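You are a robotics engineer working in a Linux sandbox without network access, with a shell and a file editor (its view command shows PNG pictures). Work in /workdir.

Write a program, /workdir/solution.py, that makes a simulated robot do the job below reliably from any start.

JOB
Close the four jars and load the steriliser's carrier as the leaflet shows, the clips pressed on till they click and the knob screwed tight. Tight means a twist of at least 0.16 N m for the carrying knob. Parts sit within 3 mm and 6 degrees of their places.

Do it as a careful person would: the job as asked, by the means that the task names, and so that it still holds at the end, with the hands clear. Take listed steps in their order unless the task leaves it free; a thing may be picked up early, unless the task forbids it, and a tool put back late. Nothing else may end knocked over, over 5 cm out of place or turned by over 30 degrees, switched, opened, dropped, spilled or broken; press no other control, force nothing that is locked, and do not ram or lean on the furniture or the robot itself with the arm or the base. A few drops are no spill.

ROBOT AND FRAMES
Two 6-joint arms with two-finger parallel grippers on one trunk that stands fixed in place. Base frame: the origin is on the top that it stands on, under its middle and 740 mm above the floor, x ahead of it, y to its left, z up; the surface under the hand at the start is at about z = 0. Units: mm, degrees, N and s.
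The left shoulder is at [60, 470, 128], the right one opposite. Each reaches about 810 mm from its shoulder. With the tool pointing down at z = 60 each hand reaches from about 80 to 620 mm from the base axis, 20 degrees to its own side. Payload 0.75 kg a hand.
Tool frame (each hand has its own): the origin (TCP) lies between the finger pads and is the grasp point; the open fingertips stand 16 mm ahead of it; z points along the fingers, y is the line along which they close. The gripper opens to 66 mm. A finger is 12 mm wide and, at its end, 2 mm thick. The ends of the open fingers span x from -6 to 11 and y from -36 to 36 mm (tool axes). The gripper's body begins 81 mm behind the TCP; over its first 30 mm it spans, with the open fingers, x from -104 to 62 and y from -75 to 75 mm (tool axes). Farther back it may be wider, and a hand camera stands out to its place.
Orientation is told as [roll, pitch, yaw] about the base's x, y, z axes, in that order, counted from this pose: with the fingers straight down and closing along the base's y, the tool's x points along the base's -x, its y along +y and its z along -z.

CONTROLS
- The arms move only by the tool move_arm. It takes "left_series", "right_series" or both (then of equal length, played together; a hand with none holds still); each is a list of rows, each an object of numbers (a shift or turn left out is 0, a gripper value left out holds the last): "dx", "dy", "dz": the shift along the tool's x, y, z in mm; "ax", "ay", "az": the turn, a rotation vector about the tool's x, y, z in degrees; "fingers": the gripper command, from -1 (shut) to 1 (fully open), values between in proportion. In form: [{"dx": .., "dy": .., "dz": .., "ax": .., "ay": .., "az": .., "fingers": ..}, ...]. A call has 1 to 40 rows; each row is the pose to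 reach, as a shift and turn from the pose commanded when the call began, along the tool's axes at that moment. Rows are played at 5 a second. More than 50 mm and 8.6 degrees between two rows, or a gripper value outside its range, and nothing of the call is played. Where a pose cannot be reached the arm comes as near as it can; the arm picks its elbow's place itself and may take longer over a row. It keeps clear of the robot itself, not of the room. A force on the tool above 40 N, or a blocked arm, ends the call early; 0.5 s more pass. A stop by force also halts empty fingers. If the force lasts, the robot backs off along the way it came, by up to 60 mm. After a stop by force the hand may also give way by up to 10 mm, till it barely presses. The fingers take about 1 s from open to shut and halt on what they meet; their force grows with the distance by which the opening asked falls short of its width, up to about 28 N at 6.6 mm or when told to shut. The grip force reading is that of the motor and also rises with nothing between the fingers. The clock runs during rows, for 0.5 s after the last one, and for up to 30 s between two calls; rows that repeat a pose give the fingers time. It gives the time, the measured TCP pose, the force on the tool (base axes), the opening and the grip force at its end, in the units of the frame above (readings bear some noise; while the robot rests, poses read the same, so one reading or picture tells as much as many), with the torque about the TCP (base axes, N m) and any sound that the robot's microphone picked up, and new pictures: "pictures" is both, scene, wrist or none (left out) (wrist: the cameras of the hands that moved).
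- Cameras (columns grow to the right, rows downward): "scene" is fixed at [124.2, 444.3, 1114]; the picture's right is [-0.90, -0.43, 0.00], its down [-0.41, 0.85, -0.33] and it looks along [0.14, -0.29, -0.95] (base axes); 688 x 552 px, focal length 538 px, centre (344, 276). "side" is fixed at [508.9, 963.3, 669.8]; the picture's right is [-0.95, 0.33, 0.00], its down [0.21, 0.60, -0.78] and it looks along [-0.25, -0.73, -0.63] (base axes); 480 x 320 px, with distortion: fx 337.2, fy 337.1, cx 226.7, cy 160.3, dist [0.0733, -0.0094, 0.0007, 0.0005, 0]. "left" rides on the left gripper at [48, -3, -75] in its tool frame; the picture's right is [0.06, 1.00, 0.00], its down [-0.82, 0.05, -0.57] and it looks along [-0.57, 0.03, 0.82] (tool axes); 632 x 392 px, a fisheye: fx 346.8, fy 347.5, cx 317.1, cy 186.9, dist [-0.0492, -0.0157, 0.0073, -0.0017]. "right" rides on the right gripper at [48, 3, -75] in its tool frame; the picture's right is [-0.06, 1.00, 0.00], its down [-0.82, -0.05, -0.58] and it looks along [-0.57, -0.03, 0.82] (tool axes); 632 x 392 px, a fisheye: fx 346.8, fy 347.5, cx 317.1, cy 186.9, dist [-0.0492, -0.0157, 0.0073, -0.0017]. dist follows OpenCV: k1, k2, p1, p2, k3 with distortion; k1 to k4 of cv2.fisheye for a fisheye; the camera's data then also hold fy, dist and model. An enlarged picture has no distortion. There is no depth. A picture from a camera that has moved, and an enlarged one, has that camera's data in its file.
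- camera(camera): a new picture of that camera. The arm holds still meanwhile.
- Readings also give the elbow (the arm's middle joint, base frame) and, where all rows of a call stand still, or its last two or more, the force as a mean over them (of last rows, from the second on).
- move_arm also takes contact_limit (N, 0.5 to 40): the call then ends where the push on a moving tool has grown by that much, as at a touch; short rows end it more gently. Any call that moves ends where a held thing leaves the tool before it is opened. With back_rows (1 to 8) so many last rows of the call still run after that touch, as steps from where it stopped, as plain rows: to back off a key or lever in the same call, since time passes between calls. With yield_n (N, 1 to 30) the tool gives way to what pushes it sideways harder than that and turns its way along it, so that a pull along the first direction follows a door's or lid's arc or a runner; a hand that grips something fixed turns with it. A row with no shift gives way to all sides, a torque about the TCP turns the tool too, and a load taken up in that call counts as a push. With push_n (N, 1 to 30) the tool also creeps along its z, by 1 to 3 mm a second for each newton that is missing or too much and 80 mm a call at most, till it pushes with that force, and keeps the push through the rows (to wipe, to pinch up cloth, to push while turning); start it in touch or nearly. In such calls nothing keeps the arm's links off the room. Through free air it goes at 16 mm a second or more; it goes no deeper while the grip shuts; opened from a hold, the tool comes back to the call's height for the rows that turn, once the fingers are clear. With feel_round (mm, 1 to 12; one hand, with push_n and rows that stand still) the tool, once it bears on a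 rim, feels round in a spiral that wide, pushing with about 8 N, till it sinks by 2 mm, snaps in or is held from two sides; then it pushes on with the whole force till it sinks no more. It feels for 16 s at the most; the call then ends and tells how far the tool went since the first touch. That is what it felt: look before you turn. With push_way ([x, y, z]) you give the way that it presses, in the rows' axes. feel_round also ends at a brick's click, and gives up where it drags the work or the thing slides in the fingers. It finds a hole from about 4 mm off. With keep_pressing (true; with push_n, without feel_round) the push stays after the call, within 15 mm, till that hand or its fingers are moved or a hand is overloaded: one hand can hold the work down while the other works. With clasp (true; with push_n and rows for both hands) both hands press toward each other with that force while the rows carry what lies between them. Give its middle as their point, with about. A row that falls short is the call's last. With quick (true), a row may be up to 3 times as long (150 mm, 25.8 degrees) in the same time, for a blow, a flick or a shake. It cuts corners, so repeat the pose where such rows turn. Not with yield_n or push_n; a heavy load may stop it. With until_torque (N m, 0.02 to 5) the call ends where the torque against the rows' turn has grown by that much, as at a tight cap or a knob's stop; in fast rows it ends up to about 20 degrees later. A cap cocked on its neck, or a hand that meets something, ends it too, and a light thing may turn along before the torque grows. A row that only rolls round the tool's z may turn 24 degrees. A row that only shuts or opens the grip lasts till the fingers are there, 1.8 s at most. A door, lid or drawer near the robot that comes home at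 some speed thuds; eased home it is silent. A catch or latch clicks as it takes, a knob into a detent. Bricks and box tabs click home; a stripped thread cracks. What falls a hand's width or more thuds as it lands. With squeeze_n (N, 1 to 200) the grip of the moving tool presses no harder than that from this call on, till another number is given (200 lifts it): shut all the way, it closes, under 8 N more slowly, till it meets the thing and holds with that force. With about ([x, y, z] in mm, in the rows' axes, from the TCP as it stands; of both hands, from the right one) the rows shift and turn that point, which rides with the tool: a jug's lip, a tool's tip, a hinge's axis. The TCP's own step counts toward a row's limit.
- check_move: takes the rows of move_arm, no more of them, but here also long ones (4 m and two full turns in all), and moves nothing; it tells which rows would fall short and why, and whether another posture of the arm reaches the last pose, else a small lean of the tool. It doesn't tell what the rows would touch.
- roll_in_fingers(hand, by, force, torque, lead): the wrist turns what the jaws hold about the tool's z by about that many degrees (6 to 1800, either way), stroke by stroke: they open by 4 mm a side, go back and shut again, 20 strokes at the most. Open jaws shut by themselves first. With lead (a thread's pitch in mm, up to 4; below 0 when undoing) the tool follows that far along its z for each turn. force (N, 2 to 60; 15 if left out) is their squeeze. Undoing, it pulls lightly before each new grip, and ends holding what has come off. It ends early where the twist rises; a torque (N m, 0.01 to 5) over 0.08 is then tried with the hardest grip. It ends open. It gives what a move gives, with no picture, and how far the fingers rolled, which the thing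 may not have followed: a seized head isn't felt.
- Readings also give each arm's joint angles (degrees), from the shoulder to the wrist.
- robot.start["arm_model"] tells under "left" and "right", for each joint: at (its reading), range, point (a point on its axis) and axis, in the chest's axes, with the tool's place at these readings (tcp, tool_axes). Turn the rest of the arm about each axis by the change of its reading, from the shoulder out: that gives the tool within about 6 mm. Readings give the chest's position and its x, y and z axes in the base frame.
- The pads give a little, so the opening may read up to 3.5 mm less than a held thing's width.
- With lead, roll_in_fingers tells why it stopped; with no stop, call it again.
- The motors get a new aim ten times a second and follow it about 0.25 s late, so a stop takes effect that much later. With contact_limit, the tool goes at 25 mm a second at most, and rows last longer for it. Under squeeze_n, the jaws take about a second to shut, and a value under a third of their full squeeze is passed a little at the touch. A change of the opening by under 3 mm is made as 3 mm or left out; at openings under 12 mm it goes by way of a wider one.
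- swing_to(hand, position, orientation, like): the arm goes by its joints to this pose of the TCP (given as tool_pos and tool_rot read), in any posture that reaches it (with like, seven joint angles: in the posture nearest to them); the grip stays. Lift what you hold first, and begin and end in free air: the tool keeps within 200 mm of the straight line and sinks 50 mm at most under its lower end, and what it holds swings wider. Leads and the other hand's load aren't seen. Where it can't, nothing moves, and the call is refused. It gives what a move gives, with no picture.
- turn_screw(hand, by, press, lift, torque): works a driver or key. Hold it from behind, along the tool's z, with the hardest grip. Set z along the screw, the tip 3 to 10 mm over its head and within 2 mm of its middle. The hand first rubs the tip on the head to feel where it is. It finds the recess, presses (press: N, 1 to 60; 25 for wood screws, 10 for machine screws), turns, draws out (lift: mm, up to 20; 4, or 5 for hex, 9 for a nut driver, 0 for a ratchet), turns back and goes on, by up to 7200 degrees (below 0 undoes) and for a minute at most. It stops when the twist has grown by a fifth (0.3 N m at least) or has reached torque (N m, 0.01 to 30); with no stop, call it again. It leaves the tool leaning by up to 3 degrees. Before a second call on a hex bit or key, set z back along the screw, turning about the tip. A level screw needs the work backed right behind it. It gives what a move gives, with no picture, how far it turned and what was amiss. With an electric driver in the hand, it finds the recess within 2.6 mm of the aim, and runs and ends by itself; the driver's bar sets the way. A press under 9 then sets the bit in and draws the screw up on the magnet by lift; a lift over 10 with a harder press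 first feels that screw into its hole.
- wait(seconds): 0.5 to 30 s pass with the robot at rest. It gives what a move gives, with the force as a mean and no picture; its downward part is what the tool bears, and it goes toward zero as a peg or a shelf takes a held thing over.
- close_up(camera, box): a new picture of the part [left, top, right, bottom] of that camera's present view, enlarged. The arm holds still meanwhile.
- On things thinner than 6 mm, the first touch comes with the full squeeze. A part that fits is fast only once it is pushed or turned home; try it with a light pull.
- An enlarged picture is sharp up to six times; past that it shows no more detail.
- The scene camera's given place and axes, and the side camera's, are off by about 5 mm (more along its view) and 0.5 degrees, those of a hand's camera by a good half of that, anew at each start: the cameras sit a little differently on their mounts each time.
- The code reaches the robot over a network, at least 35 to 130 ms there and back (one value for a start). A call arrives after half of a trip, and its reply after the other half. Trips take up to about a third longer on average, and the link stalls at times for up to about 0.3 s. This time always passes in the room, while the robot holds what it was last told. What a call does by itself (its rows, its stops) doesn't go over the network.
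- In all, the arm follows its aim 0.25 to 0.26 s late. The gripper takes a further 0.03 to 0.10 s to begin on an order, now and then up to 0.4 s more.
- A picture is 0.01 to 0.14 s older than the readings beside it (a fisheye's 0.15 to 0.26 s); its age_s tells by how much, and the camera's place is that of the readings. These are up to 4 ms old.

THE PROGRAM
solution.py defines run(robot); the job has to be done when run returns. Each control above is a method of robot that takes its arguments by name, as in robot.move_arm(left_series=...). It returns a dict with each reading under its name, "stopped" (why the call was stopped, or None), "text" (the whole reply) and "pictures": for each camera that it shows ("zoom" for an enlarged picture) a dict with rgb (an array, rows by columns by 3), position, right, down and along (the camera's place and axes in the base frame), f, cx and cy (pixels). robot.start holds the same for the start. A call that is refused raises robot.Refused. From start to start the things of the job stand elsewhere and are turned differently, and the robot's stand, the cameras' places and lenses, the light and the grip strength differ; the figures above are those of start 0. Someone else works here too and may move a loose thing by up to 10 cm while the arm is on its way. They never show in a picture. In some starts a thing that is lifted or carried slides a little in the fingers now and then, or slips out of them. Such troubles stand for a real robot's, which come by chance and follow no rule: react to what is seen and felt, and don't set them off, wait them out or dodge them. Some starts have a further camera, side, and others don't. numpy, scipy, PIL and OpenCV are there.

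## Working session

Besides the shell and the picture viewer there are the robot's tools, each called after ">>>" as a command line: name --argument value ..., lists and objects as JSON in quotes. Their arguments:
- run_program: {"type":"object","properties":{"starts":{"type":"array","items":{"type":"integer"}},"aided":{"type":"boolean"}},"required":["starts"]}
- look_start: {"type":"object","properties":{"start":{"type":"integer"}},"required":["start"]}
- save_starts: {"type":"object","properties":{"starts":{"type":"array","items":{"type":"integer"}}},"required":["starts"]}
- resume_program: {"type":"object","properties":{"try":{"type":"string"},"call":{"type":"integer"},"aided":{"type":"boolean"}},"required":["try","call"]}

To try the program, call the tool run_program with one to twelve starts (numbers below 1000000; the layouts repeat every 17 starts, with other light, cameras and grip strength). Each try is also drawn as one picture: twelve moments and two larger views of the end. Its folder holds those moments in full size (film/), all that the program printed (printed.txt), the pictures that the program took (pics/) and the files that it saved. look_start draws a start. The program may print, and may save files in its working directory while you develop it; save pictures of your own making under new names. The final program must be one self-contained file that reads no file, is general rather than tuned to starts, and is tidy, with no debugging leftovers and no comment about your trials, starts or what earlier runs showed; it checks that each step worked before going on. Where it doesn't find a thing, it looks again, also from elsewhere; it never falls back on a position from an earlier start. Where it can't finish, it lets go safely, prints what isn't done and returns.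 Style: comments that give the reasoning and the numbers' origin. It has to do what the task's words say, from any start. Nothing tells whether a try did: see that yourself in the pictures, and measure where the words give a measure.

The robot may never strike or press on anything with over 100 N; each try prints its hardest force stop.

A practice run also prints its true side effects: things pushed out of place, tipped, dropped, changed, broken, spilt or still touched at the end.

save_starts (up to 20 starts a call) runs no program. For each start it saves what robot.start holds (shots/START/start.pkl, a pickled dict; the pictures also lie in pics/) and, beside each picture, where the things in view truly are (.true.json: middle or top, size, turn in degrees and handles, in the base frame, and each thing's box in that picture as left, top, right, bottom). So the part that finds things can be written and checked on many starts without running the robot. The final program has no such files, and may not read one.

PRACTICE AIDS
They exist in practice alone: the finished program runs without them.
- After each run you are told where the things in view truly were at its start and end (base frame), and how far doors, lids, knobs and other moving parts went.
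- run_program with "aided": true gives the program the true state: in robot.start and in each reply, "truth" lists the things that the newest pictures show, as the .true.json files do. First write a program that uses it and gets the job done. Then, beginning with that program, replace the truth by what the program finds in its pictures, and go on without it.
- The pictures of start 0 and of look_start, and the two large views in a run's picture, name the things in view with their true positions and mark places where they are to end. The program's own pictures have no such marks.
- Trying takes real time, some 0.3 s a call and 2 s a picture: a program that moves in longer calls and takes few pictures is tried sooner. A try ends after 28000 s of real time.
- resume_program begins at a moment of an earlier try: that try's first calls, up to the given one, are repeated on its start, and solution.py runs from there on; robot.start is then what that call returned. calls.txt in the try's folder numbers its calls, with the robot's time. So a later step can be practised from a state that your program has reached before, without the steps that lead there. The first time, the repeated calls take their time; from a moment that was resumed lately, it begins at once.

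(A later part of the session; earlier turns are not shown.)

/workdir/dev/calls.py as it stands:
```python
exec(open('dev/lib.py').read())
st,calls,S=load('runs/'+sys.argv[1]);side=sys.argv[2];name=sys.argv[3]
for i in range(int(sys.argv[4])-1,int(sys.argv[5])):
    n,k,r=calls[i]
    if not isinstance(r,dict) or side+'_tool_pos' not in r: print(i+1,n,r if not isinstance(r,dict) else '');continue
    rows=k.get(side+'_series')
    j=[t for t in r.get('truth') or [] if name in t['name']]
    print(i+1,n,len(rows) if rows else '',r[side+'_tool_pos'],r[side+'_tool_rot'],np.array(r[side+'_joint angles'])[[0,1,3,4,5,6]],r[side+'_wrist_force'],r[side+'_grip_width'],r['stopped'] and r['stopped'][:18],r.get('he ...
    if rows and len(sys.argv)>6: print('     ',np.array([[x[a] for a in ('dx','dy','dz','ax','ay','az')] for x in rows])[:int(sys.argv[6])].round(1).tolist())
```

>>> run_program --starts '[270,271,272,273,274,275,276,277,278,279,280,281]' --aided true

```text
start 270: the program ran to its end; ended at 1983 s after 1230 calls; force stops 0; side effects: none; picture: runs/041_start270/film.png
truly, at the start (base frame, mm): jar carrier middle [420.0, -49.0, 74.0], turned -91.0 degrees; cherry jar middle [220.0, 66.0, 41.0], turned 126.0 degrees; rubber seal middle [201.0, -246.0, 18.0], turned -164.0 degrees; glass lid middle [313.0, 187.0, 9.0], turned -174.0 degrees; bean jar middle [223.0, -35.0, 41.0], turned 2.0 degrees; rubber seal middle [224.0, -327.0, 18.0], turned -164.0 degrees; glass lid middle [425.0, 517.0, 9.0], turned 27.0 degrees; mirabelle jar middle [216.0, 215.0, 41.0], turned 41.0 degrees; rubber seal middle [247.0, -408.0, 18.0], turned -164.0 degrees; glass lid middle [494.0, 225.0, 9.0], turned 12.0 degrees; damson jar middle [402.0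, 307.0, 41.0], turned 91.0 degrees; rubber seal middle [270.0, -489.0, 18.0], turned -164.0 degrees; glass lid middle [244.0, 323.0, 9.0], turned -92.0 degrees; preserving thermometer middle [542.0, -304.0, 98.0], turned -96.0 degrees; spring clip middle [574.0, -104.0, 7.0], turned -111.0 degrees; spring clip middle [234.0, -112.0, 7.0], turned 175.0 degrees
truly, at the end (base frame, mm): jar carrier middle [420.0, -49.0, 74.0], turned -91.0 degrees; cherry jar middle [467.0, -4.0, 53.0], turned -123.0 degrees; rubber seal middle [469.0, -101.0, 92.0], turned -46.0 degrees; glass lid middle [466.0, -96.0, 95.0], turned -146.0 degrees; bean jar middle [466.0, -97.0, 53.0], turned 32.0 degrees; rubber seal middle [378.0, -5.0, 92.0], turned -44.0 degrees; glass lid middle [373.0, -97.0, 95.0], turned 145.0 degrees; mirabelle jar middle [375.0, -2.0, 53.0], turned 88.0 degrees; rubber seal middle [472.0, -1.0, 92.0], turned 43.0 degrees; glass lid middle [374.0, -2.0, 95.0], turned 13.0 degrees; damson jar middle [373.0, -96.0, 53.0], turned -179.0 degrees; rubber seal middle [377.0, -93.0, 92.0], turned 44.0 degrees; glass lid middle [467.0, -4.0, 95.0], turned 42.0 degrees; preserving thermometer middle [508.0, -50.0, 104.0], turned 170.0 degrees; spring clip middle [466.0, -97.0, 99.0], turned -91.0 degrees; spring clip middle [375.0, -2.0, 99.0], turned 89.0 degrees
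Trouble: the damson jar does not go in
Trouble: the damson jar is not where it was
Trouble: the damson jar sits askew
The jars are closed and the carrier is loaded.

start 271: the program ran to its end; ended at 1899 s after 1167 calls; force stops 0; side effects: none; picture: runs/041_start271/film.png
truly, at the start (base frame, mm): jar carrier middle [372.0, 24.0, 74.0], turned -74.0 degrees; cherry jar middle [461.0, 507.0, 41.0], turned -172.0 degrees; rubber seal middle [236.0, -193.0, 18.0], turned -178.0 degrees; glass lid middle [142.0, 43.0, 9.0], turned 118.0 degrees; bean jar middle [447.0, 224.0, 41.0], turned 40.0 degrees; rubber seal middle [238.0, -277.0, 18.0], turned -178.0 degrees; glass lid middle [299.0, 252.0, 9.0], turned 12.0 degrees; mirabelle jar middle [152.0, 335.0, 41.0], turned 40.0 degrees; rubber seal middle [240.0, -361.0, 18.0], turned -178.0 degrees; glass lid middle [126.0, 201.0, 9.0], turned -18.0 degrees; damson jar middle [454.0, 400.0, 41.0], turned 60.0 degrees; rubber seal middle [243.0, -445.0, 18.0], turned -178.0 degrees; glass lid middle [342.0, 365.0, 9.0], turned -32.0 degrees; preserving thermometer middle [576.0, -114.0, 98.0], turned -130.0 degrees; spring clip middle [23.0, -301.0, 7.0], turned -40.0 degrees; spring clip middle [551.0, -239.0, 7.0], turned 67.0 degrees
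truly, at the end (base frame, mm): jar carrier middle [371.0, 24.0, 74.0], turned -74.0 degrees; cherry jar middle [403.0, 82.0, 53.0], turned 85.0 degrees; rubber seal middle [342.0, -29.0, 92.0], turned 62.0 degrees; glass lid middle [339.0, -35.0, 95.0], turned 104.0 degrees; bean jar middle [428.0, -8.0, 53.0], turned 91.0 degrees; rubber seal middle [319.0, 52.0, 92.0], turned -28.0 degrees; glass lid middle [315.0, 55.0, 95.0], turned -1.0 degrees; mirabelle jar middle [314.0, 55.0, 53.0], turned 47.0 degrees; rubber seal middle [433.0, -11.0, 92.0], turned -28.0 degrees; glass lid middle [428.0, -9.0, 95.0], turned 118.0 degrees; damson jar middle [339.0, -34.0, 53.0], turned 141.0 degrees; rubber seal middle [406.0, 87.0, 92.0], turned 61.0 degrees; glass lid middle [403.0, 81.0, 95.0], turned -107.0 degrees; preserving thermometer middle [456.0, 49.0, 104.0], turned -130.0 degrees; spring clip middle [314.0, 55.0, 99.0], turned 107.0 degrees; spring clip middle [339.0, -34.0, 99.0], turned 107.0 degrees
Trouble: the bean jar hangs askew
The jars are closed and the carrier is loaded.

start 272: the program ran to its end; ended at 3601 s after 1629 calls; force stops 0; side effects: none; picture: runs/041_start272/film.png
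truly, at the start (base frame, mm): jar carrier middle [374.0, 45.0, 74.0], turned -92.0 degrees; cherry jar middle [193.0, 301.0, 41.0], turned -99.0 degrees; rubber seal middle [223.0, -137.0, 18.0], turned 178.0 degrees; glass lid middle [552.0, 182.0, 9.0], turned 3.0 degrees; bean jar middle [488.0, 333.0, 41.0], turned 152.0 degrees; rubber seal middle [220.0, -221.0, 18.0], turned 178.0 degrees; glass lid middle [178.0, 41.0, 9.0], turned 155.0 degrees; mirabelle jar middle [474.0, 588.0, 41.0], turned 169.0 degrees; rubber seal middle [217.0, -305.0, 18.0], turned 178.0 degrees; glass lid middle [425.0, 451.0, 9.0], turned 24.0 degrees; damson jar middle [554.0, 74.0, 41.0], turned 128.0 degrees; rubber seal middle [214.0, -389.0, 18.0], turned 178.0 degrees; glass lid middle [209.0, 419.0, 9.0], turned 134.0 degrees; preserving thermometer middle [573.0, -157.0, 98.0], turned -92.0 degrees; spring clip middle [649.0, -237.0, 7.0], turned 86.0 degrees; spring clip middle [551.0, -19.0, 7.0], turned -44.0 degrees
truly, at the end (base frame, mm): jar carrier middle [412.0, -41.0, 74.0], turned -88.0 degrees; cherry jar middle [458.0, 6.0, 53.0], turned -26.0 degrees; rubber seal middle [367.0, 0.0, 92.0], turned -44.0 degrees; glass lid middle [364.0, 3.0, 95.0], turned -27.0 degrees; bean jar middle [458.0, -87.0, 53.0], turned 97.0 degrees; rubber seal middle [370.0, -87.0, 92.0], turned 46.0 degrees; glass lid middle [458.0, -87.0, 95.0], turned 152.0 degrees; mirabelle jar middle [364.0, 3.0, 53.0], turned 109.0 degrees; rubber seal middle [462.0, -90.0, 92.0], turned -46.0 degrees; glass lid middle [458.0, 5.0, 95.0], turned -155.0 degrees; damson jar middle [366.0, -90.0, 53.0], turned 158.0 degrees; rubber seal middle [462.0, 9.0, 92.0], turned 45.0 degrees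; glass lid middle [367.0, -90.0, 95.0], turned -61.0 degrees; preserving thermometer middle [573.0, -157.0, 98.0], turned -92.0 degrees; spring clip middle [364.0, 3.0, 99.0], turned 92.0 degrees; spring clip middle [551.0, -19.0, 7.0], turned -44.0 degrees
Trouble: the left camera's views of the carrier do not agree
Trouble: the seal does not go in
Trouble: the clip cannot be brought to its place from where it seems to be
Trouble: the clip is not where it was
ine 469, in send
    self.take(self.robot.move_arm(**{self.side + "_series": rows}, **options))
              ~~~~~~~~~~~~~~~~~~~^^^^^^^^^^^^^^^^^^^^^^^^^^^^^^^^^^^^^^^^^^^^
  File "solution.py", line 2793, in g
    if r.get('t',0)>3600 or _tm.process_time()>1400: raise RuntimeError('dev cap')
                                                     ^^^^^^^^^^^^^^^^^^^^^^^^^^^^^
RuntimeError: dev cap

start 273: the program ran to its end; ended at 1813 s after 1177 calls; force stops 0; side effects: none; picture: runs/041_start273/film.png
truly, at the start (base frame, mm): jar carrier middle [189.0, 20.0, 74.0], turned 168.0 degrees; cherry jar middle [491.0, 249.0, 41.0], turned 135.0 degrees; rubber seal middle [246.0, -193.0, 18.0], turned 180.0 degrees; glass lid middle [432.0, 152.0, 9.0], turned 85.0 degrees; bean jar middle [441.0, 21.0, 41.0], turned -140.0 degrees; rubber seal middle [246.0, -277.0, 18.0], turned 180.0 degrees; glass lid middle [45.0, 261.0, 9.0], turned -31.0 degrees; mirabelle jar middle [262.0, 522.0, 41.0], turned -23.0 degrees; rubber seal middle [245.0, -361.0, 18.0], turned 180.0 degrees; glass lid middle [184.0, 273.0, 9.0], turned 97.0 degrees; damson jar middle [480.0, 412.0, 41.0], turned 40.0 degrees; rubber seal middle [245.0, -445.0, 18.0], turned 180.0 degrees; glass lid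 middle [347.0, 314.0, 9.0], turned -41.0 degrees; preserving thermometer middle [568.0, -118.0, 98.0], turned -87.0 degrees; spring clip middle [77.0, -177.0, 7.0], turned -4.0 degrees; spring clip middle [454.0, -484.0, 7.0], turned 175.0 degrees
truly, at the end (base frame, mm): jar carrier middle [189.0, 20.0, 74.0], turned 168.0 degrees; cherry jar middle [225.0, -36.0, 53.0], turned -58.0 degrees; rubber seal middle [239.0, 54.0, 92.0], turned -147.0 degrees; glass lid middle [226.0, -36.0, 95.0], turned 59.0 degrees; bean jar middle [133.0, -16.0, 53.0], turned -97.0 degrees; rubber seal middle [157.0, 71.0, 92.0], turned -57.0 degrees; glass lid middle [154.0, 76.0, 95.0], turned -12.0 degrees; mirabelle jar middle [244.0, 56.0, 53.0], turned -40.0 degrees; rubber seal middle [229.0, -40.0, 92.0], turned -57.0 degrees; glass lid middle [244.0, 56.0, 95.0], turned 56.0 degrees; damson jar middle [153.0, 76.0, 53.0], turned -24.0 degrees; rubber seal middle [129.0, -20.0, 92.0], turned -148.0 degrees; glass lid middle [133.0, -17.0, 95.0], turned -108.0 degrees; preserving thermometer middle [170.0, -66.0, 104.0], turned 74.0 degrees; spring clip middle [225.0, -36.0, 99.0], turned -12.0 degrees; spring clip middle [153.0, 76.0, 99.0], turned 167.0 degrees
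Trouble: the left arm was stopped: stopped in row 6 (left hand): the held thing left the tool; the commanded pose is now the measured one
Trouble: the cherry jar is not where it was
Trouble: the mirabelle jar is not where it was
The jars are closed and the carrier is loaded.

start 274: the program ran to its end; ended at 1714 s after 1090 calls; force stops 0; side effects: none; picture: runs/041_start274/film.png
truly, at the start (base frame, mm): jar carrier middle [395.0, -51.0, 74.0], turned -89.0 degrees; cherry jar middle [403.0, 212.0, 41.0], turned -27.0 degrees; rubber seal middle [283.0, -239.0, 18.0], turned -180.0 degrees; glass lid middle [330.0, 115.0, 9.0], turned 75.0 degrees; bean jar middle [203.0, -9.0, 41.0], turned 116.0 degrees; rubber seal middle [284.0, -323.0, 18.0], turned -180.0 degrees; glass lid middle [172.0, 246.0, 9.0], turned -145.0 degrees; mirabelle jar middle [400.0, 389.0, 41.0], turned -34.0 degrees; rubber seal middle [284.0, -407.0, 18.0], turned -180.0 degrees; glass lid middle [527.0, 275.0, 9.0], turned -50.0 degrees; damson jar middle [267.0, 240.0, 41.0], turned 66.0 degrees; rubber seal middle [285.0, -491.0, 18.0], turned -180.0 degrees; glass lid middle [208.0, 424.0, 9.0], turned 13.0 degrees; preserving thermometer middle [509.0, -226.0, 98.0], turned -105.0 degrees; spring clip middle [581.0, -42.0, 7.0], turned -123.0 degrees; spring clip middle [387.0, -320.0, 7.0], turned 153.0 degrees
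truly, at the end (base frame, mm): jar carrier middle [395.0, -51.0, 74.0], turned -89.0 degrees; cherry jar middle [440.0, -4.0, 53.0], turned -176.0 degrees; rubber seal middle [447.0, -99.0, 92.0], turned -41.0 degrees; glass lid middle [442.0, -96.0, 95.0], turned 75.0 degrees; bean jar middle [442.0, -96.0, 53.0], turned 153.0 degrees; rubber seal middle [354.0, -95.0, 92.0], turned 46.0 degrees; glass lid middle [441.0, -5.0, 95.0], turned 6.0 degrees; mirabelle jar middle [347.0, -7.0, 53.0], turned -33.0 degrees; rubber seal middle [351.0, -10.0, 92.0], turned -44.0 degrees; glass lid middle [348.0, -8.0, 95.0], turned -123.0 degrees; damson jar middle [350.0, -99.0, 53.0], turned -115.0 degrees; rubber seal middle [444.0, 0.0, 92.0], turned 47.0 degrees; glass lid middle [349.0, -99.0, 95.0], turned 178.0 degrees; preserving thermometer middle [483.0, -49.0, 104.0], turned -118.0 degrees; spring clip middle [442.0, -96.0, 99.0], turned 91.0 degrees; spring clip middle [347.0, -7.0, 99.0], turned 91.0 degrees
Trouble: the clip sits askew
The jars are closed and the carrier is loaded.

start 275: the program ran to its end; ended at 2608 s after 1276 calls; force stops 0; side effects: none; picture: runs/041_start275/film.png
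truly, at the start (base frame, mm): jar carrier middle [347.0, 91.0, 74.0], turned -88.0 degrees; cherry jar middle [232.0, 567.0, 41.0], turned 160.0 degrees; rubber seal middle [232.0, -103.0, 18.0], turned 170.0 degrees; glass lid middle [458.0, 374.0, 9.0], turned -13.0 degrees; bean jar middle [138.0, 280.0, 41.0], turned 84.0 degrees; rubber seal middle [218.0, -186.0, 18.0], turned 170.0 degrees; glass lid middle [432.0, 288.0, 9.0], turned -95.0 degrees; mirabelle jar middle [365.0, 589.0, 41.0], turned 24.0 degrees; rubber seal middle [203.0, -269.0, 18.0], turned 170.0 degrees; glass lid middle [309.0, 258.0, 9.0], turned 96.0 degrees; damson jar middle [410.0, 491.0, 41.0], turned 161.0 degrees; rubber seal middle [189.0, -352.0, 18.0], turned 170.0 degrees; glass lid middle [239.0, 391.0, 9.0], turned -2.0 degrees; preserving thermometer middle [491.0, -96.0, 98.0], turned -92.0 degrees; spring clip middle [192.0, 0.0, 7.0], turned -108.0 degrees; spring clip middle [618.0, 0.0, 7.0], turned -87.0 degrees
truly, at the end (base frame, mm): jar carrier middle [347.0, 91.0, 74.0], turned -88.0 degrees; cherry jar middle [392.0, 139.0, 53.0], turned 25.0 degrees; rubber seal middle [396.0, 143.0, 92.0], turned 47.0 degrees; glass lid middle [393.0, 139.0, 95.0], turned 4.0 degrees; bean jar middle [395.0, 45.0, 53.0], turned 96.0 degrees; rubber seal middle [307.0, 46.0, 92.0], turned 47.0 degrees; glass lid middle [344.0, 171.0, 26.0], turned 46.0 degrees; mirabelle jar middle [298.0, 136.0, 53.0], turned -52.0 degrees; rubber seal middle [398.0, 41.0, 92.0], turned -44.0 degrees; glass lid middle [298.0, 135.0, 95.0], turned 83.0 degrees; damson jar middle [303.0, 42.0, 53.0], turned 50.0 degrees; rubber seal middle [301.0, 133.0, 92.0], turned -43.0 degrees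; glass lid middle [303.0, 42.0, 95.0], turned -90.0 degrees; preserving thermometer middle [491.0, -96.0, 98.0], turned -92.0 degrees; spring clip middle [192.0, 0.0, 7.0], turned -108.0 degrees; spring clip middle [618.0, 0.0, 7.0], turned -87.0 degrees
Trouble: the left arm was stopped: stopped in row 8 (left hand): the held thing left the tool; the commanded pose is now the measured one
Trouble: the lid is not where it was
Trouble: the lid cannot be brought to its place from where it seems to be
Trouble: the lid cannot be brought to its place from where it seems to be
Trouble: the lid cannot be brought to its place from where it seems to be
Trouble: the lid cannot be brought to its place from where it seems to be
Trouble: the lid cannot be brought to its place from where it seems to be
Trouble: the lid cannot be brought to its place from where it seems to be
Gave up: no lid is to be found
Not done: lid not in place (1); clip not in place (4); knob not in place (1); thermometer not in place (1); knob not tight

start 276: the program ran to its end; ended at 1949 s after 1208 calls; force stops 1, the hardest at 40 N; side effects: none; picture: runs/041_start276/film.png
truly, at the start (base frame, mm): jar carrier middle [372.0, 97.0, 74.0], turned -96.0 degrees; cherry jar middle [141.0, 320.0, 41.0], turned -96.0 degrees; rubber seal middle [301.0, -118.0, 18.0], turned -179.0 degrees; glass lid middle [186.0, 31.0, 9.0], turned -58.0 degrees; bean jar middle [453.0, 310.0, 41.0], turned -170.0 degrees; rubber seal middle [302.0, -202.0, 18.0], turned -179.0 degrees; glass lid middle [326.0, 317.0, 9.0], turned -81.0 degrees; mirabelle jar middle [471.0, 407.0, 41.0], turned 145.0 degrees; rubber seal middle [303.0, -286.0, 18.0], turned -179.0 degrees; glass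 lid middle [222.0, 476.0, 9.0], turned -133.0 degrees; damson jar middle [642.0, -10.0, 41.0], turned -17.0 degrees; rubber seal middle [304.0, -370.0, 18.0], turned -179.0 degrees; glass lid middle [350.0, 433.0, 9.0], turned -136.0 degrees; preserving thermometer middle [610.0, -116.0, 98.0], turned -108.0 degrees; spring clip middle [203.0, -296.0, 7.0], turned 111.0 degrees; spring clip middle [493.0, -152.0, 7.0], turned 17.0 degrees
truly, at the end (base frame, mm): jar carrier middle [372.0, 97.0, 74.0], turned -96.0 degrees; cherry jar middle [423.0, 137.0, 53.0], turned -24.0 degrees; rubber seal middle [428.0, 140.0, 92.0], turned 40.0 degrees; glass lid middle [424.0, 137.0, 95.0], turned 13.0 degrees; bean jar middle [413.0, 46.0, 53.0], turned 139.0 degrees; rubber seal middle [334.0, 143.0, 92.0], turned -52.0 degrees; glass lid middle [331.0, 147.0, 95.0], turned -101.0 degrees; mirabelle jar middle [331.0, 148.0, 53.0], turned 93.0 degrees; rubber seal middle [416.0, 43.0, 92.0], turned -51.0 degrees; glass lid middle [413.0, 46.0, 95.0], turned -139.0 degrees; damson jar middle [322.0, 56.0, 53.0], turned -157.0 degrees; rubber seal middle [326.0, 59.0, 92.0], turned 38.0 degrees; glass lid middle [322.0, 56.0, 95.0], turned 145.0 degrees; preserving thermometer middle [460.0, 88.0, 104.0], turned -71.0 degrees; spring clip middle [423.0, 137.0, 99.0], turned -95.0 degrees; spring clip middle [413.0, 46.0, 99.0], turned -96.0 degrees
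Trouble: the clip sits askew
The jars are closed and the carrier is loaded.

start 277: the program ran to its end; ended at 912 s after 468 calls; force stops 0; side effects: carrier jar broken; picture: runs/041_start277/film.png
truly, at the start (base frame, mm): jar carrier middle [368.0, 65.0, 74.0], turned -84.0 degrees; cherry jar middle [150.0, 674.0, 25.0], turned 165.0 degrees; rubber seal middle [280.0, -137.0, 18.0], turned 179.0 degrees; glass lid middle [620.0, 37.0, 9.0], turned 156.0 degrees; bean jar middle [351.0, 425.0, 41.0], turned -17.0 degrees; rubber seal middle [279.0, -221.0, 18.0], turned 179.0 degrees; glass lid middle [319.0, 269.0, 9.0], turned 84.0 degrees; mirabelle jar middle [422.0, 273.0, 41.0], turned -107.0 degrees; rubber seal middle [278.0, -305.0, 18.0], turned 179.0 degrees; glass lid middle [462.0, 365.0, 9.0], turned 61.0 degrees; damson jar middle [222.0, 353.0, 41.0], turned -132.0 degrees; rubber seal middle [276.0, -389.0, 18.0], turned 179.0 degrees; glass lid middle [461.0, 597.0, 9.0], turned -166.0 degrees; preserving thermometer middle [548.0, -176.0, 98.0], turned -104.0 degrees; spring clip middle [605.0, -65.0, 7.0], turned 58.0 degrees; spring clip middle [412.0, -146.0, 7.0], turned -123.0 degrees
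truly, at the end (base frame, mm): jar carrier middle [368.0, 65.0, 74.0], turned -84.0 degrees; cherry jar middle [-11140.0, 5421.0, -60714.0], turned 43.0 degrees; rubber seal middle [280.0, -137.0, 18.0], turned 179.0 degrees; glass lid middle [620.0, 37.0, 9.0], turned 156.0 degrees; bean jar middle [419.0, 23.0, 53.0], turned -137.0 degrees; rubber seal middle [279.0, -221.0, 18.0], turned 179.0 degrees; glass lid middle [319.0, 269.0, 9.0], turned 84.0 degrees; mirabelle jar middle [317.0, 106.0, 53.0], turned -133.0 degrees; rubber seal middle [278.0, -305.0, 18.0], turned 179.0 degrees; glass lid middle [462.0, 365.0, 9.0], turned 61.0 degrees; damson jar middle [326.0, 14.0, 53.0], turned 157.0 degrees; rubber seal middle [276.0, -389.0, 18.0], turned 179.0 degrees; glass lid middle [461.0, 597.0, 9.0], turned -166.0 degrees; preserving thermometer middle [548.0, -176.0, 98.0], turned -104.0 degrees; spring clip middle [605.0, -65.0, 7.0], turned 58.0 degrees; spring clip middle [412.0, -146.0, 7.0], turned -123.0 degrees
Trouble: the left arm was stopped: stopped in row 5 (left hand): the held thing left the tool; the commanded pose is now the measured one
Trouble: the cherry jar is not where it was
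Gave up: no cherry jar is to be found
Not done: cherry jar not in place (1); seal not in place (4); lid not in place (4); clip not in place (4); knob not in place (1); thermometer not in place (1); knob not tight

start 278: the program ran to its end; ended at 1687 s after 1069 calls; force stops 0; side effects: none; picture: runs/041_start278/film.png
truly, at the start (base frame, mm): jar carrier middle [345.0, 53.0, 74.0], turned -91.0 degrees; cherry jar middle [299.0, 354.0, 41.0], turned -152.0 degrees; rubber seal middle [213.0, -152.0, 18.0], turned 179.0 degrees; glass lid middle [371.0, 255.0, 9.0], turned -108.0 degrees; bean jar middle [549.0, 52.0, 41.0], turned -37.0 degrees; rubber seal middle [211.0, -235.0, 18.0], turned 179.0 degrees; glass lid middle [56.0, 232.0, 9.0], turned 67.0 degrees; mirabelle jar middle [440.0, 543.0, 41.0], turned 118.0 degrees; rubber seal middle [209.0, -319.0, 18.0], turned 179.0 degrees; glass lid middle [397.0, 444.0, 9.0], turned 46.0 degrees; damson jar middle [174.0, 166.0, 41.0], turned 165.0 degrees; rubber seal middle [207.0, -403.0, 18.0], turned 179.0 degrees; glass lid middle [302.0, 503.0, 9.0], turned -166.0 degrees; preserving thermometer middle [591.0, -75.0, 98.0], turned -104.0 degrees; spring clip middle [165.0, -36.0, 7.0], turned 128.0 degrees; spring clip middle [378.0, -176.0, 7.0], turned 5.0 degrees
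truly, at the end (base frame, mm): jar carrier middle [345.0, 53.0, 74.0], turned -91.0 degrees; cherry jar middle [391.0, 98.0, 53.0], turned -125.0 degrees; rubber seal middle [396.0, 101.0, 92.0], turned 43.0 degrees; glass lid middle [298.0, 101.0, 95.0], turned -125.0 degrees; bean jar middle [391.0, 6.0, 53.0], turned -15.0 degrees; rubber seal middle [301.0, 97.0, 92.0], turned -46.0 degrees; glass lid middle [392.0, 5.0, 95.0], turned -23.0 degrees; mirabelle jar middle [298.0, 101.0, 53.0], turned 63.0 degrees; rubber seal middle [395.0, 1.0, 92.0], turned -46.0 degrees; glass lid middle [391.0, 98.0, 95.0], turned 45.0 degrees; damson jar middle [297.0, 7.0, 53.0], turned 127.0 degrees; rubber seal middle [301.0, 10.0, 92.0], turned 44.0 degrees; glass lid middle [297.0, 6.0, 95.0], turned 88.0 degrees; preserving thermometer middle [433.0, 51.0, 104.0], turned -75.0 degrees; spring clip middle [391.0, 98.0, 99.0], turned -90.0 degrees; spring clip middle [297.0, 7.0, 99.0], turned 89.0 degrees
The jars are closed and the carrier is loaded.

start 279: the program ran to its end; ended at 1715 s after 1053 calls; force stops 0; side effects: none; picture: runs/041_start279/film.png
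truly, at the start (base frame, mm): jar carrier middle [410.0, 13.0, 74.0], turned -92.0 degrees; cherry jar middle [451.0, 220.0, 41.0], turned -63.0 degrees; rubber seal middle [272.0, -196.0, 18.0], turned 180.0 degrees; glass lid middle [345.0, 290.0, 9.0], turned -140.0 degrees; bean jar middle [441.0, 322.0, 41.0], turned -76.0 degrees; rubber seal middle [272.0, -280.0, 18.0], turned 180.0 degrees; glass lid middle [187.0, 123.0, 9.0], turned -138.0 degrees; mirabelle jar middle [465.0, 499.0, 41.0], turned -134.0 degrees; rubber seal middle [271.0, -364.0, 18.0], turned 180.0 degrees; glass lid middle [207.0, 214.0, 9.0], turned 3.0 degrees; damson jar middle [594.0, 17.0, 41.0], turned 108.0 degrees; rubber seal middle [271.0, -448.0, 18.0], turned 180.0 degrees; glass lid middle [340.0, 182.0, 9.0], turned 79.0 degrees; preserving thermometer middle [618.0, -137.0, 98.0], turned -91.0 degrees; spring clip middle [698.0, -325.0, 7.0], turned -66.0 degrees; spring clip middle [179.0, 20.0, 7.0], turned -126.0 degrees
truly, at the end (base frame, mm): jar carrier middle [409.0, 13.0, 74.0], turned -92.0 degrees; cherry jar middle [457.0, 59.0, 53.0], turned -157.0 degrees; rubber seal middle [365.0, -28.0, 92.0], turned 41.0 degrees; glass lid middle [456.0, 60.0, 95.0], turned -23.0 degrees; bean jar middle [455.0, -34.0, 53.0], turned 81.0 degrees; rubber seal middle [368.0, 56.0, 92.0], turned -47.0 degrees; glass lid middle [456.0, -35.0, 95.0], turned -138.0 degrees; mirabelle jar middle [364.0, 61.0, 53.0], turned 166.0 degrees; rubber seal middle [460.0, -39.0, 92.0], turned -49.0 degrees; glass lid middle [362.0, -31.0, 95.0], turned -133.0 degrees; damson jar middle [361.0, -32.0, 53.0], turned 141.0 degrees; rubber seal middle [460.0, 63.0, 92.0], turned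 42.0 degrees; glass lid middle [364.0, 60.0, 95.0], turned 76.0 degrees; preserving thermometer middle [498.0, 11.0, 104.0], turned -76.0 degrees; spring clip middle [361.0, -32.0, 99.0], turned 88.0 degrees; spring clip middle [457.0, 59.0, 99.0], turned -92.0 degrees
The jars are closed and the carrier is loaded.

start 280: the program ran to its end; ended at 1971 s after 1192 calls; force stops 0; side effects: none; picture: runs/041_start280/film.png
truly, at the start (base frame, mm): jar carrier middle [383.0, 57.0, 74.0], turned -91.0 degrees; cherry jar middle [469.0, 519.0, 41.0], turned -87.0 degrees; rubber seal middle [276.0, -128.0, 18.0], turned -175.0 degrees; glass lid middle [412.0, 399.0, 9.0], turned -86.0 degrees; bean jar middle [423.0, 282.0, 41.0], turned 55.0 degrees; rubber seal middle [284.0, -211.0, 18.0], turned -175.0 degrees; glass lid middle [518.0, 291.0, 9.0], turned 82.0 degrees; mirabelle jar middle [449.0, 602.0, 41.0], turned 95.0 degrees; rubber seal middle [292.0, -295.0, 18.0], turned -175.0 degrees; glass lid middle [200.0, 119.0, 9.0], turned 47.0 degrees; damson jar middle [206.0, 286.0, 41.0], turned -2.0 degrees; rubber seal middle [300.0, -379.0, 18.0], turned -175.0 degrees; glass lid middle [317.0, 529.0, 9.0], turned 64.0 degrees; preserving thermometer middle [554.0, -121.0, 98.0], turned -90.0 degrees; spring clip middle [433.0, -124.0, 7.0], turned 35.0 degrees; spring clip middle [154.0, -23.0, 7.0], turned -81.0 degrees
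truly, at the end (base frame, mm): jar carrier middle [382.0, 57.0, 74.0], turned -91.0 degrees; cherry jar middle [429.0, 103.0, 53.0], turned -104.0 degrees; rubber seal middle [340.0, 100.0, 92.0], turned -45.0 degrees; glass lid middle [335.0, 9.0, 95.0], turned -162.0 degrees; bean jar middle [429.0, 10.0, 53.0], turned -31.0 degrees; rubber seal middle [339.0, 13.0, 92.0], turned 44.0 degrees; glass lid middle [338.0, 104.0, 95.0], turned 52.0 degrees; mirabelle jar middle [337.0, 104.0, 53.0], turned 33.0 degrees; rubber seal middle [433.0, 6.0, 92.0], turned -46.0 degrees; glass lid middle [429.0, 103.0, 95.0], turned 110.0 degrees; damson jar middle [336.0, 10.0, 53.0], turned -61.0 degrees; rubber seal middle [433.0, 107.0, 92.0], turned 45.0 degrees; glass lid middle [429.0, 9.0, 95.0], turned -116.0 degrees; preserving thermometer middle [471.0, 56.0, 104.0], turned -1.0 degrees; spring clip middle [429.0, 10.0, 99.0], turned -91.0 degrees; spring clip middle [337.0, 104.0, 99.0], turned 89.0 degrees
Trouble: the mirabelle jar is not where it was
Trouble: the seal is not held as it should be
The jars are closed and the carrier is loaded.

start 281: the program ran to its end; ended at 1885 s after 1193 calls; force stops 0; side effects: none; picture: runs/041_start281/film.png
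truly, at the start (base frame, mm): jar carrier middle [390.0, 50.0, 74.0], turned -90.0 degrees; cherry jar middle [424.0, 514.0, 41.0], turned -162.0 degrees; rubber seal middle [197.0, -14.0, 18.0], turned 176.0 degrees; glass lid middle [312.0, 224.0, 9.0], turned -161.0 degrees; bean jar middle [148.0, 192.0, 41.0], turned -8.0 degrees; rubber seal middle [191.0, -97.0, 18.0], turned 176.0 degrees; glass lid middle [514.0, 219.0, 9.0], turned -99.0 degrees; mirabelle jar middle [518.0, 326.0, 41.0], turned 26.0 degrees; rubber seal middle [185.0, -181.0, 18.0], turned 176.0 degrees; glass lid middle [206.0, 99.0, 9.0], turned -119.0 degrees; damson jar middle [361.0, 337.0, 41.0], turned -62.0 degrees; rubber seal middle [180.0, -265.0, 18.0], turned 176.0 degrees; glass lid middle [526.0, 462.0, 9.0], turned 52.0 degrees; preserving thermometer middle [555.0, -122.0, 98.0], turned -101.0 degrees; spring clip middle [618.0, 49.0, 7.0], turned -179.0 degrees; spring clip middle [644.0, -17.0, 7.0], turned 5.0 degrees
truly, at the end (base frame, mm): jar carrier middle [390.0, 50.0, 74.0], turned -90.0 degrees; cherry jar middle [437.0, 96.0, 53.0], turned 95.0 degrees; rubber seal middle [348.0, 93.0, 92.0], turned -45.0 degrees; glass lid middle [438.0, 96.0, 95.0], turned -114.0 degrees; bean jar middle [437.0, 4.0, 53.0], turned -146.0 degrees; rubber seal middle [442.0, 100.0, 92.0], turned 45.0 degrees; glass lid middle [343.0, 2.0, 95.0], turned -161.0 degrees; mirabelle jar middle [344.0, 97.0, 53.0], turned -24.0 degrees; rubber seal middle [347.0, 6.0, 92.0], turned 45.0 degrees; glass lid middle [437.0, 3.0, 95.0], turned -15.0 degrees; damson jar middle [343.0, 2.0, 53.0], turned -138.0 degrees; rubber seal middle [441.0, -1.0, 92.0], turned -46.0 degrees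; glass lid middle [344.0, 96.0, 95.0], turned -9.0 degrees; preserving thermometer middle [478.0, 50.0, 104.0], turned -11.0 degrees; spring clip middle [437.0, 96.0, 99.0], turned 90.0 degrees; spring clip middle [344.0, 97.0, 99.0], turned 90.0 degrees
Trouble: the clip sits askew
The jars are closed and the carrier is loaded.
```

```bash
cd /workdir; F='cal |settle|  in [08]|scores|found .*\[\]|look_around'; grep -v -E "$F" runs/041_start277/out.txt | cut -c1-170 | sed -n '14,75p'; python3 dev/calls.py 041_start277 left "cherry jar" 100 130 | cut -c1-220
```

```text
[21] missing []
[87] carrier [384.68  50.73   0.     0.     0.   -84.08]
[87] leaflet [616.36 366.52   0.    -0.02  -0.38   6.7 ]
[87] stand [ 565.   -190.      0.      0.03   -0.2    75.91]
[87] seal [ 298.23 -403.84   16.      0.12   -0.2   178.72]
[87] seal [ 301.1  -235.58   16.      0.15   -0.18  178.84]
[87] seal [ 302.53 -151.55   16.      0.13   -0.14  178.73]
[87] seal [ 299.64 -319.71   16.      0.18   -0.15  178.7 ]
[87] rack [ 300.59 -278.02    0.      0.09    0.17   -0.95]
[87] cherry jar [160.06 622.56  25.66 -60.9   71.72  63.22]
[87] bean jar [368.83 410.66   0.    -0.02   0.09   0.12]
[87] mirabelle jar [439.46 259.13   0.     0.13   0.22   2.37]
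[87] damson jar [238.54 338.91   0.    -0.04  -0.09   2.9 ]
[87] lid [636.85  22.57   0.     0.04   0.09  -0.59]
[87] lid [479.07 350.74   0.     0.     0.08  -0.09]
[87] lid [478.13 583.28   0.    -0.03   0.07  -0.2 ]
[87] lid [335.71 255.11   0.    -0.01   0.02   0.09]
[87] knob [ 480.25 -306.1     0.     -0.08   -0.09    1.54]
[87] thermometer [ 564.49 -189.82    6.      0.12    0.16    0.74]
[87] clip [626.61 -81.65   7.    81.62  44.96  44.93]
[87] clip [137.81 -72.3    7.    54.82 -88.09 -88.08]
[87] clip [ 423.47 -157.15    7.     50.55  -92.64  -92.6 ]
[87] clip [ 462.53 -434.91    7.      2.55  126.19  126.15]
[87] plan [('left', 0, 0, [333.0, 92.0])] 1.07
[95] measure mirabelle jar moved [-1.86  0.84  0.53  0.88  1.63 -0.73] score 0.73 seen 1.00
[100] measure mirabelle jar moved [ 0.23  0.21  0.4  -0.36 -0.67 -1.26] score 0.77 seen 1.00
[103] gripped 55.4 32.6 skew 0
[104]   lift [-0.73 -0.05 -3.84]
[106] in hand mirabelle jar [-0.49  0.01 -0.18  0.09 -0.37  0.01] score 0.74 seen 0.75 open 55.4 slide [-0.4   0.13 -1.6   0.09 -0.58  0.01]
[109] measure carrier moved [ 0.01  0.16 -0.54  0.1   0.07 -0.07] score 0.84 seen 0.87
[112] in hand mirabelle jar [-0.17 -0.17 -0.    0.19 -0.22  0.  ] score 0.65 seen 0.74 open 55.4 slide [-0.3   0.19 -1.6   0.28 -0.8   0.01]
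[117]   down 7.8 [ 0.25 -0.2   7.95] [0.9, -1.6, 1.7] None None
[118]   down -1.5 [ 1.73 -1.28  1.09] [1.4, -2.3, 9.1] None None
[123] measure mirabelle jar moved [-2.44  2.35 -0.12  1.91  1.74 -1.15] score 0.69 seen 1.00
[123] LET GO mirabelle jar [-1.18 -0.53  0.58] -1.2951765759831915 2.0310107374033546
[123]    truth mirabelle jar [317.0, 106.0, 53.0] -133.0 0 [12.0, 93.0]
[123] PLACED mirabelle jar [-1.18 -0.53  0.58] -1.2951765759831915 2.0310107374033546 t 236.6
[123]    truth mirabelle jar [317.0, 106.0, 53.0] -133.0 0 [12.0, 93.0]
[123] plan [('left', 0, 0, [343.0, -0.0])] 1.08
[127] measure damson jar moved [ 0.05  0.22  0.89  0.06  0.07 -1.31] score 0.85 seen 1.00
[132] measure damson jar moved [-0.12 -0.07 -0.16 -0.08 -0.    1.44] score 0.87 seen 1.00
[135] gripped 54.6 33.2 skew 0
[136]   lift [ 0.82 -0.37 -1.34]
[138] in hand damson jar [-0.06 -0.16 -0.02  0.11 -0.15 -0.12] score 0.84 seen 0.74 open 54.6 slide [-0.1  -0.02 -0.91  0.11 -0.08 -0.12]
[142] measure carrier moved [-0.04  0.37  0.08  0.07  0.01 -0.09] score 0.79 seen 0.48
[145] in hand damson jar [-0.12 -0.02  0.03  0.03 -0.09 -0.01] score 0.76 seen 0.73 open 54.6 slide [-0.1  -0.01 -0.88  0.14 -0.17 -0.13]
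[148]   down 7.8 [-0.92 -0.02  6.91] [1.0, -2.2, 2.0] None None
[149]   down -1.5 [-0.51 -0.51  0.69] [3.1, -5.4, 9.8] None None
[154] measure damson jar moved [ 0.03  0.26 -0.06  0.15 -0.1   0.37] score 0.81 seen 1.00
[154] LET GO damson jar [ 0.14 -0.58  0.65] 0.4926016823766819 0.07900965102292147
[154]    truth damson jar [326.0, 14.0, 53.0] 157.0 0 [12.0, 93.0]
[154] PLACED damson jar [ 0.14 -0.58  0.65] 0.4926016823766819 0.07900965102292147 t 271.3
[154]    truth damson jar [326.0, 14.0, 53.0] 157.0 0 [12.0, 93.0]
[154] plan [('left', 2, 10, [436.0, 10.0])] 1.2
[159] measure bean jar moved [-0.75  0.68  0.92  0.09 -0.08 -1.8 ] score 0.77 seen 1.00
[164] measure bean jar moved [ 0.05  0.04 -0.11  0.04  0.07  0.02] score 0.76 seen 1.00
[167] gripped 56.2 32.5 skew 0
[168]   lift [-1.4  -0.29 -2.  ]
[170] in hand bean jar [ 0.05  0.37  0.19 -0.38  0.92  0.83] score 0.74 seen 0.75 open 56.2 slide [ 0.03 -0.28  0.1  -0.38  0.99  0.83]
[174] measure carrier moved [-0.29 -0.33  0.07  0.05  0.01 -0.03] score 0.83 seen 0.41
[177] in hand bean jar [ 0.71  0.74  3.13 -0.87  0.05  0.3 ] score 0.70 seen 0.76 open 55.8 slide [ 0.68 -0.67  3.26 -1.25  1.04  1.12]
[182]   down 7.8 [ 0.06 -0.28  7.63] [0.9, -1.8, 1.9] None None
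100 close_up 
101 swing_to  [427.0, 268.0, 89.3] [2.4, 1.2, -34.3] [30.  16.7 94.7 -2.6 69.6 -3.5] [1.0, -1.2, 4.4] 65.9 None  [150.0, 674.0, 25.0]
102 swing_to  [426.5, 269.1, 79.6] [2.3, 1.4, -34.5] [29.9 17.3 95.7 -2.6 68.2 -3.7] [-0.9, -0.6, 2.8] 65.9 None  [150.0, 674.0, 25.0]
103 move_arm 3 [426.7, 269.3, 79.0] [2.3, 1.5, -34.7] [29.8 17.4 95.8 -2.6 68.2 -3.9] [0.5, -1.4, 7.1] 55.4 None  [150.0, 674.0, 25.0]
104 move_arm 4 [426.1, 269.3, 99.1] [2.3, 1.8, -34.7] [29.9 16.1 93.5 -2.5 72.  -4.1] [1.9, -0.7, -9.0] 55.4 None  [150.0, 674.0, 25.0]
105 wait  [426.4, 269.3, 100.0] [2.3, 1.7, -34.7] [29.9 16.1 93.4 -2.5 72.  -4.1] [1.2, -0.3, -8.2] 55.4 None  [150.0, 674.0, 25.0]
106 close_up 
107 move_arm 15 [224.0, 236.0, 113.0] [2.6, 0.0, -60.2] [ 56.8  -9.2 123.   -2.8  66.1  -2.3] [1.2, -0.7, 1.3] 55.4 None  [150.0, 674.0, 25.0]
108 wait  [223.6, 236.2, 112.5] [2.5, 0.1, -60.3] [ 56.8  -9.2 123.1  -2.8  66.1  -2.3] [1.2, -0.2, 2.7] 55.4 None  [150.0, 674.0, 25.0]
109 close_up 
110 move_arm 12 [318.2, 99.8, 112.6] [2.7, 0.0, -60.0] [56.3 20.4 84.3 -2.8 75.1 -3.1] [-6.5, 9.7, -2.7] 55.4 None  [150.0, 674.0, 25.0]
111 wait  [318.3, 99.6, 112.7] [2.7, 0.0, -60.0] [56.3 20.4 84.2 -2.8 75.2 -3.1] [-5.7, 10.2, -4.7] 55.4 None  [150.0, 674.0, 25.0]
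112 close_up 
113 swing_to  [318.5, 99.4, 114.2] [2.5, -0.1, -59.9] [56.2 20.4 83.9 -2.5 75.5 -3.1] [0.7, -1.0, -6.7] 55.4 None  [150.0, 674.0, 25.0]
114 swing_to  [317.9, 100.2, 105.6] [2.5, 0.2, -59.8] [56.2 20.9 85.  -2.6 74.2 -2.9] [0.3, -0.4, 1.1] 55.4 None  [150.0, 674.0, 25.0]
115 swing_to  [319.3, 100.3, 113.1] [2.1, -0.1, -59.6] [55.9 20.4 84.2 -2.2 75.2 -3.2] [1.3, -1.9, -7.9] 55.4 None  [150.0, 674.0, 25.0]
116 swing_to  [318.2, 99.8, 105.9] [2.8, 0.0, -60.1] [56.3 20.8 85.1 -2.9 74.  -3. ] [0.0, -1.3, 1.8] 55.4 None  [150.0, 674.0, 25.0]
117 swing_to  [318.2, 99.7, 97.0] [2.9, 0.0, -60.1] [56.4 21.3 86.1 -3.  72.6 -2.9] [0.9, -1.6, 1.7] 55.4 None  [150.0, 674.0, 25.0]
118 swing_to  [319.2, 99.0, 90.2] [3.0, -0.4, -60.2] [56.4 21.7 86.8 -3.1 71.  -2.8] [1.4, -2.3, 9.1] 55.4 None  [150.0, 674.0, 25.0]
119 move_arm 3 [318.9, 99.2, 87.8] [3.0, 0.0, -60.2] [56.4 22.  86.9 -3.1 71.  -2.8] [-1.6, 2.0, 0.6] 65.9 None  [150.0, 674.0, 25.0]
120 move_arm 4 [319.3, 96.7, 119.5] [3.1, -0.1, -60.0] [56.5 20.6 82.7 -3.1 76.5 -2.8] [0.9, -0.9, -5.0] 65.9 None  [150.0, 674.0, 25.0]
121 move_arm 2 [317.1, 99.0, 125.9] [2.9, 0.0, -59.9] [56.5 19.8 82.6 -2.9 77.4 -2.8] [5.2, -8.7, -1.2] 65.9 None  [150.0, 674.0, 25.0]
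122 wait  [317.1, 99.1, 126.0] [2.9, 0.0, -59.9] [56.5 19.8 82.7 -2.9 77.4 -2.8] [4.2, -8.3, -1.7] 65.9 None  [150.0, 674.0, 25.0]
123 close_up 
124 move_arm 3 [317.0, 99.3, 126.4] [2.9, -0.1, -59.9] [56.5 19.7 82.7 -2.9 77.4 -2.8] [5.1, -8.3, -1.2] 65.9 None  [150.0, 674.0, 25.0]
125 move_arm 11 [227.7, 349.5, 111.1] [2.2, -1.3, -33.4] [ 38.  -25.4 137.7  -2.5  66.6   5.6] [4.3, -5.0, 1.8] 65.9 None  [150.0, 674.0, 25.0]
126 wait  [227.3, 349.9, 110.8] [2.2, -1.3, -33.4] [ 38.  -25.5 137.8  -2.5  66.6   5.6] [5.8, -4.5, 1.9] 65.9 None  [150.0, 674.0, 25.0]
127 close_up 
128 move_arm 2 [228.2, 351.2, 110.4] [2.3, -1.2, -34.4] [ 37.5 -25.5 137.9  -2.5  66.5   4.1] [2.5, -2.0, 3.0] 65.9 None  [150.0, 674.0, 25.0]
129 swing_to  [227.3, 351.2, 110.7] [2.0, -1.1, -33.6] [ 37.3 -25.6 137.9  -2.2  66.7   4.6] [6.0, -4.4, -1.0] 65.9 None  [150.0, 674.0, 25.0]
130 swing_to  [226.3, 351.3, 103.4] [2.4, -0.9, -34.3] [ 37.9 -24.9 138.9  -2.7  65.3   4.6] [0.3, 0.8, 4.5] 65.9 None  [150.0, 674.0, 25.0]
```

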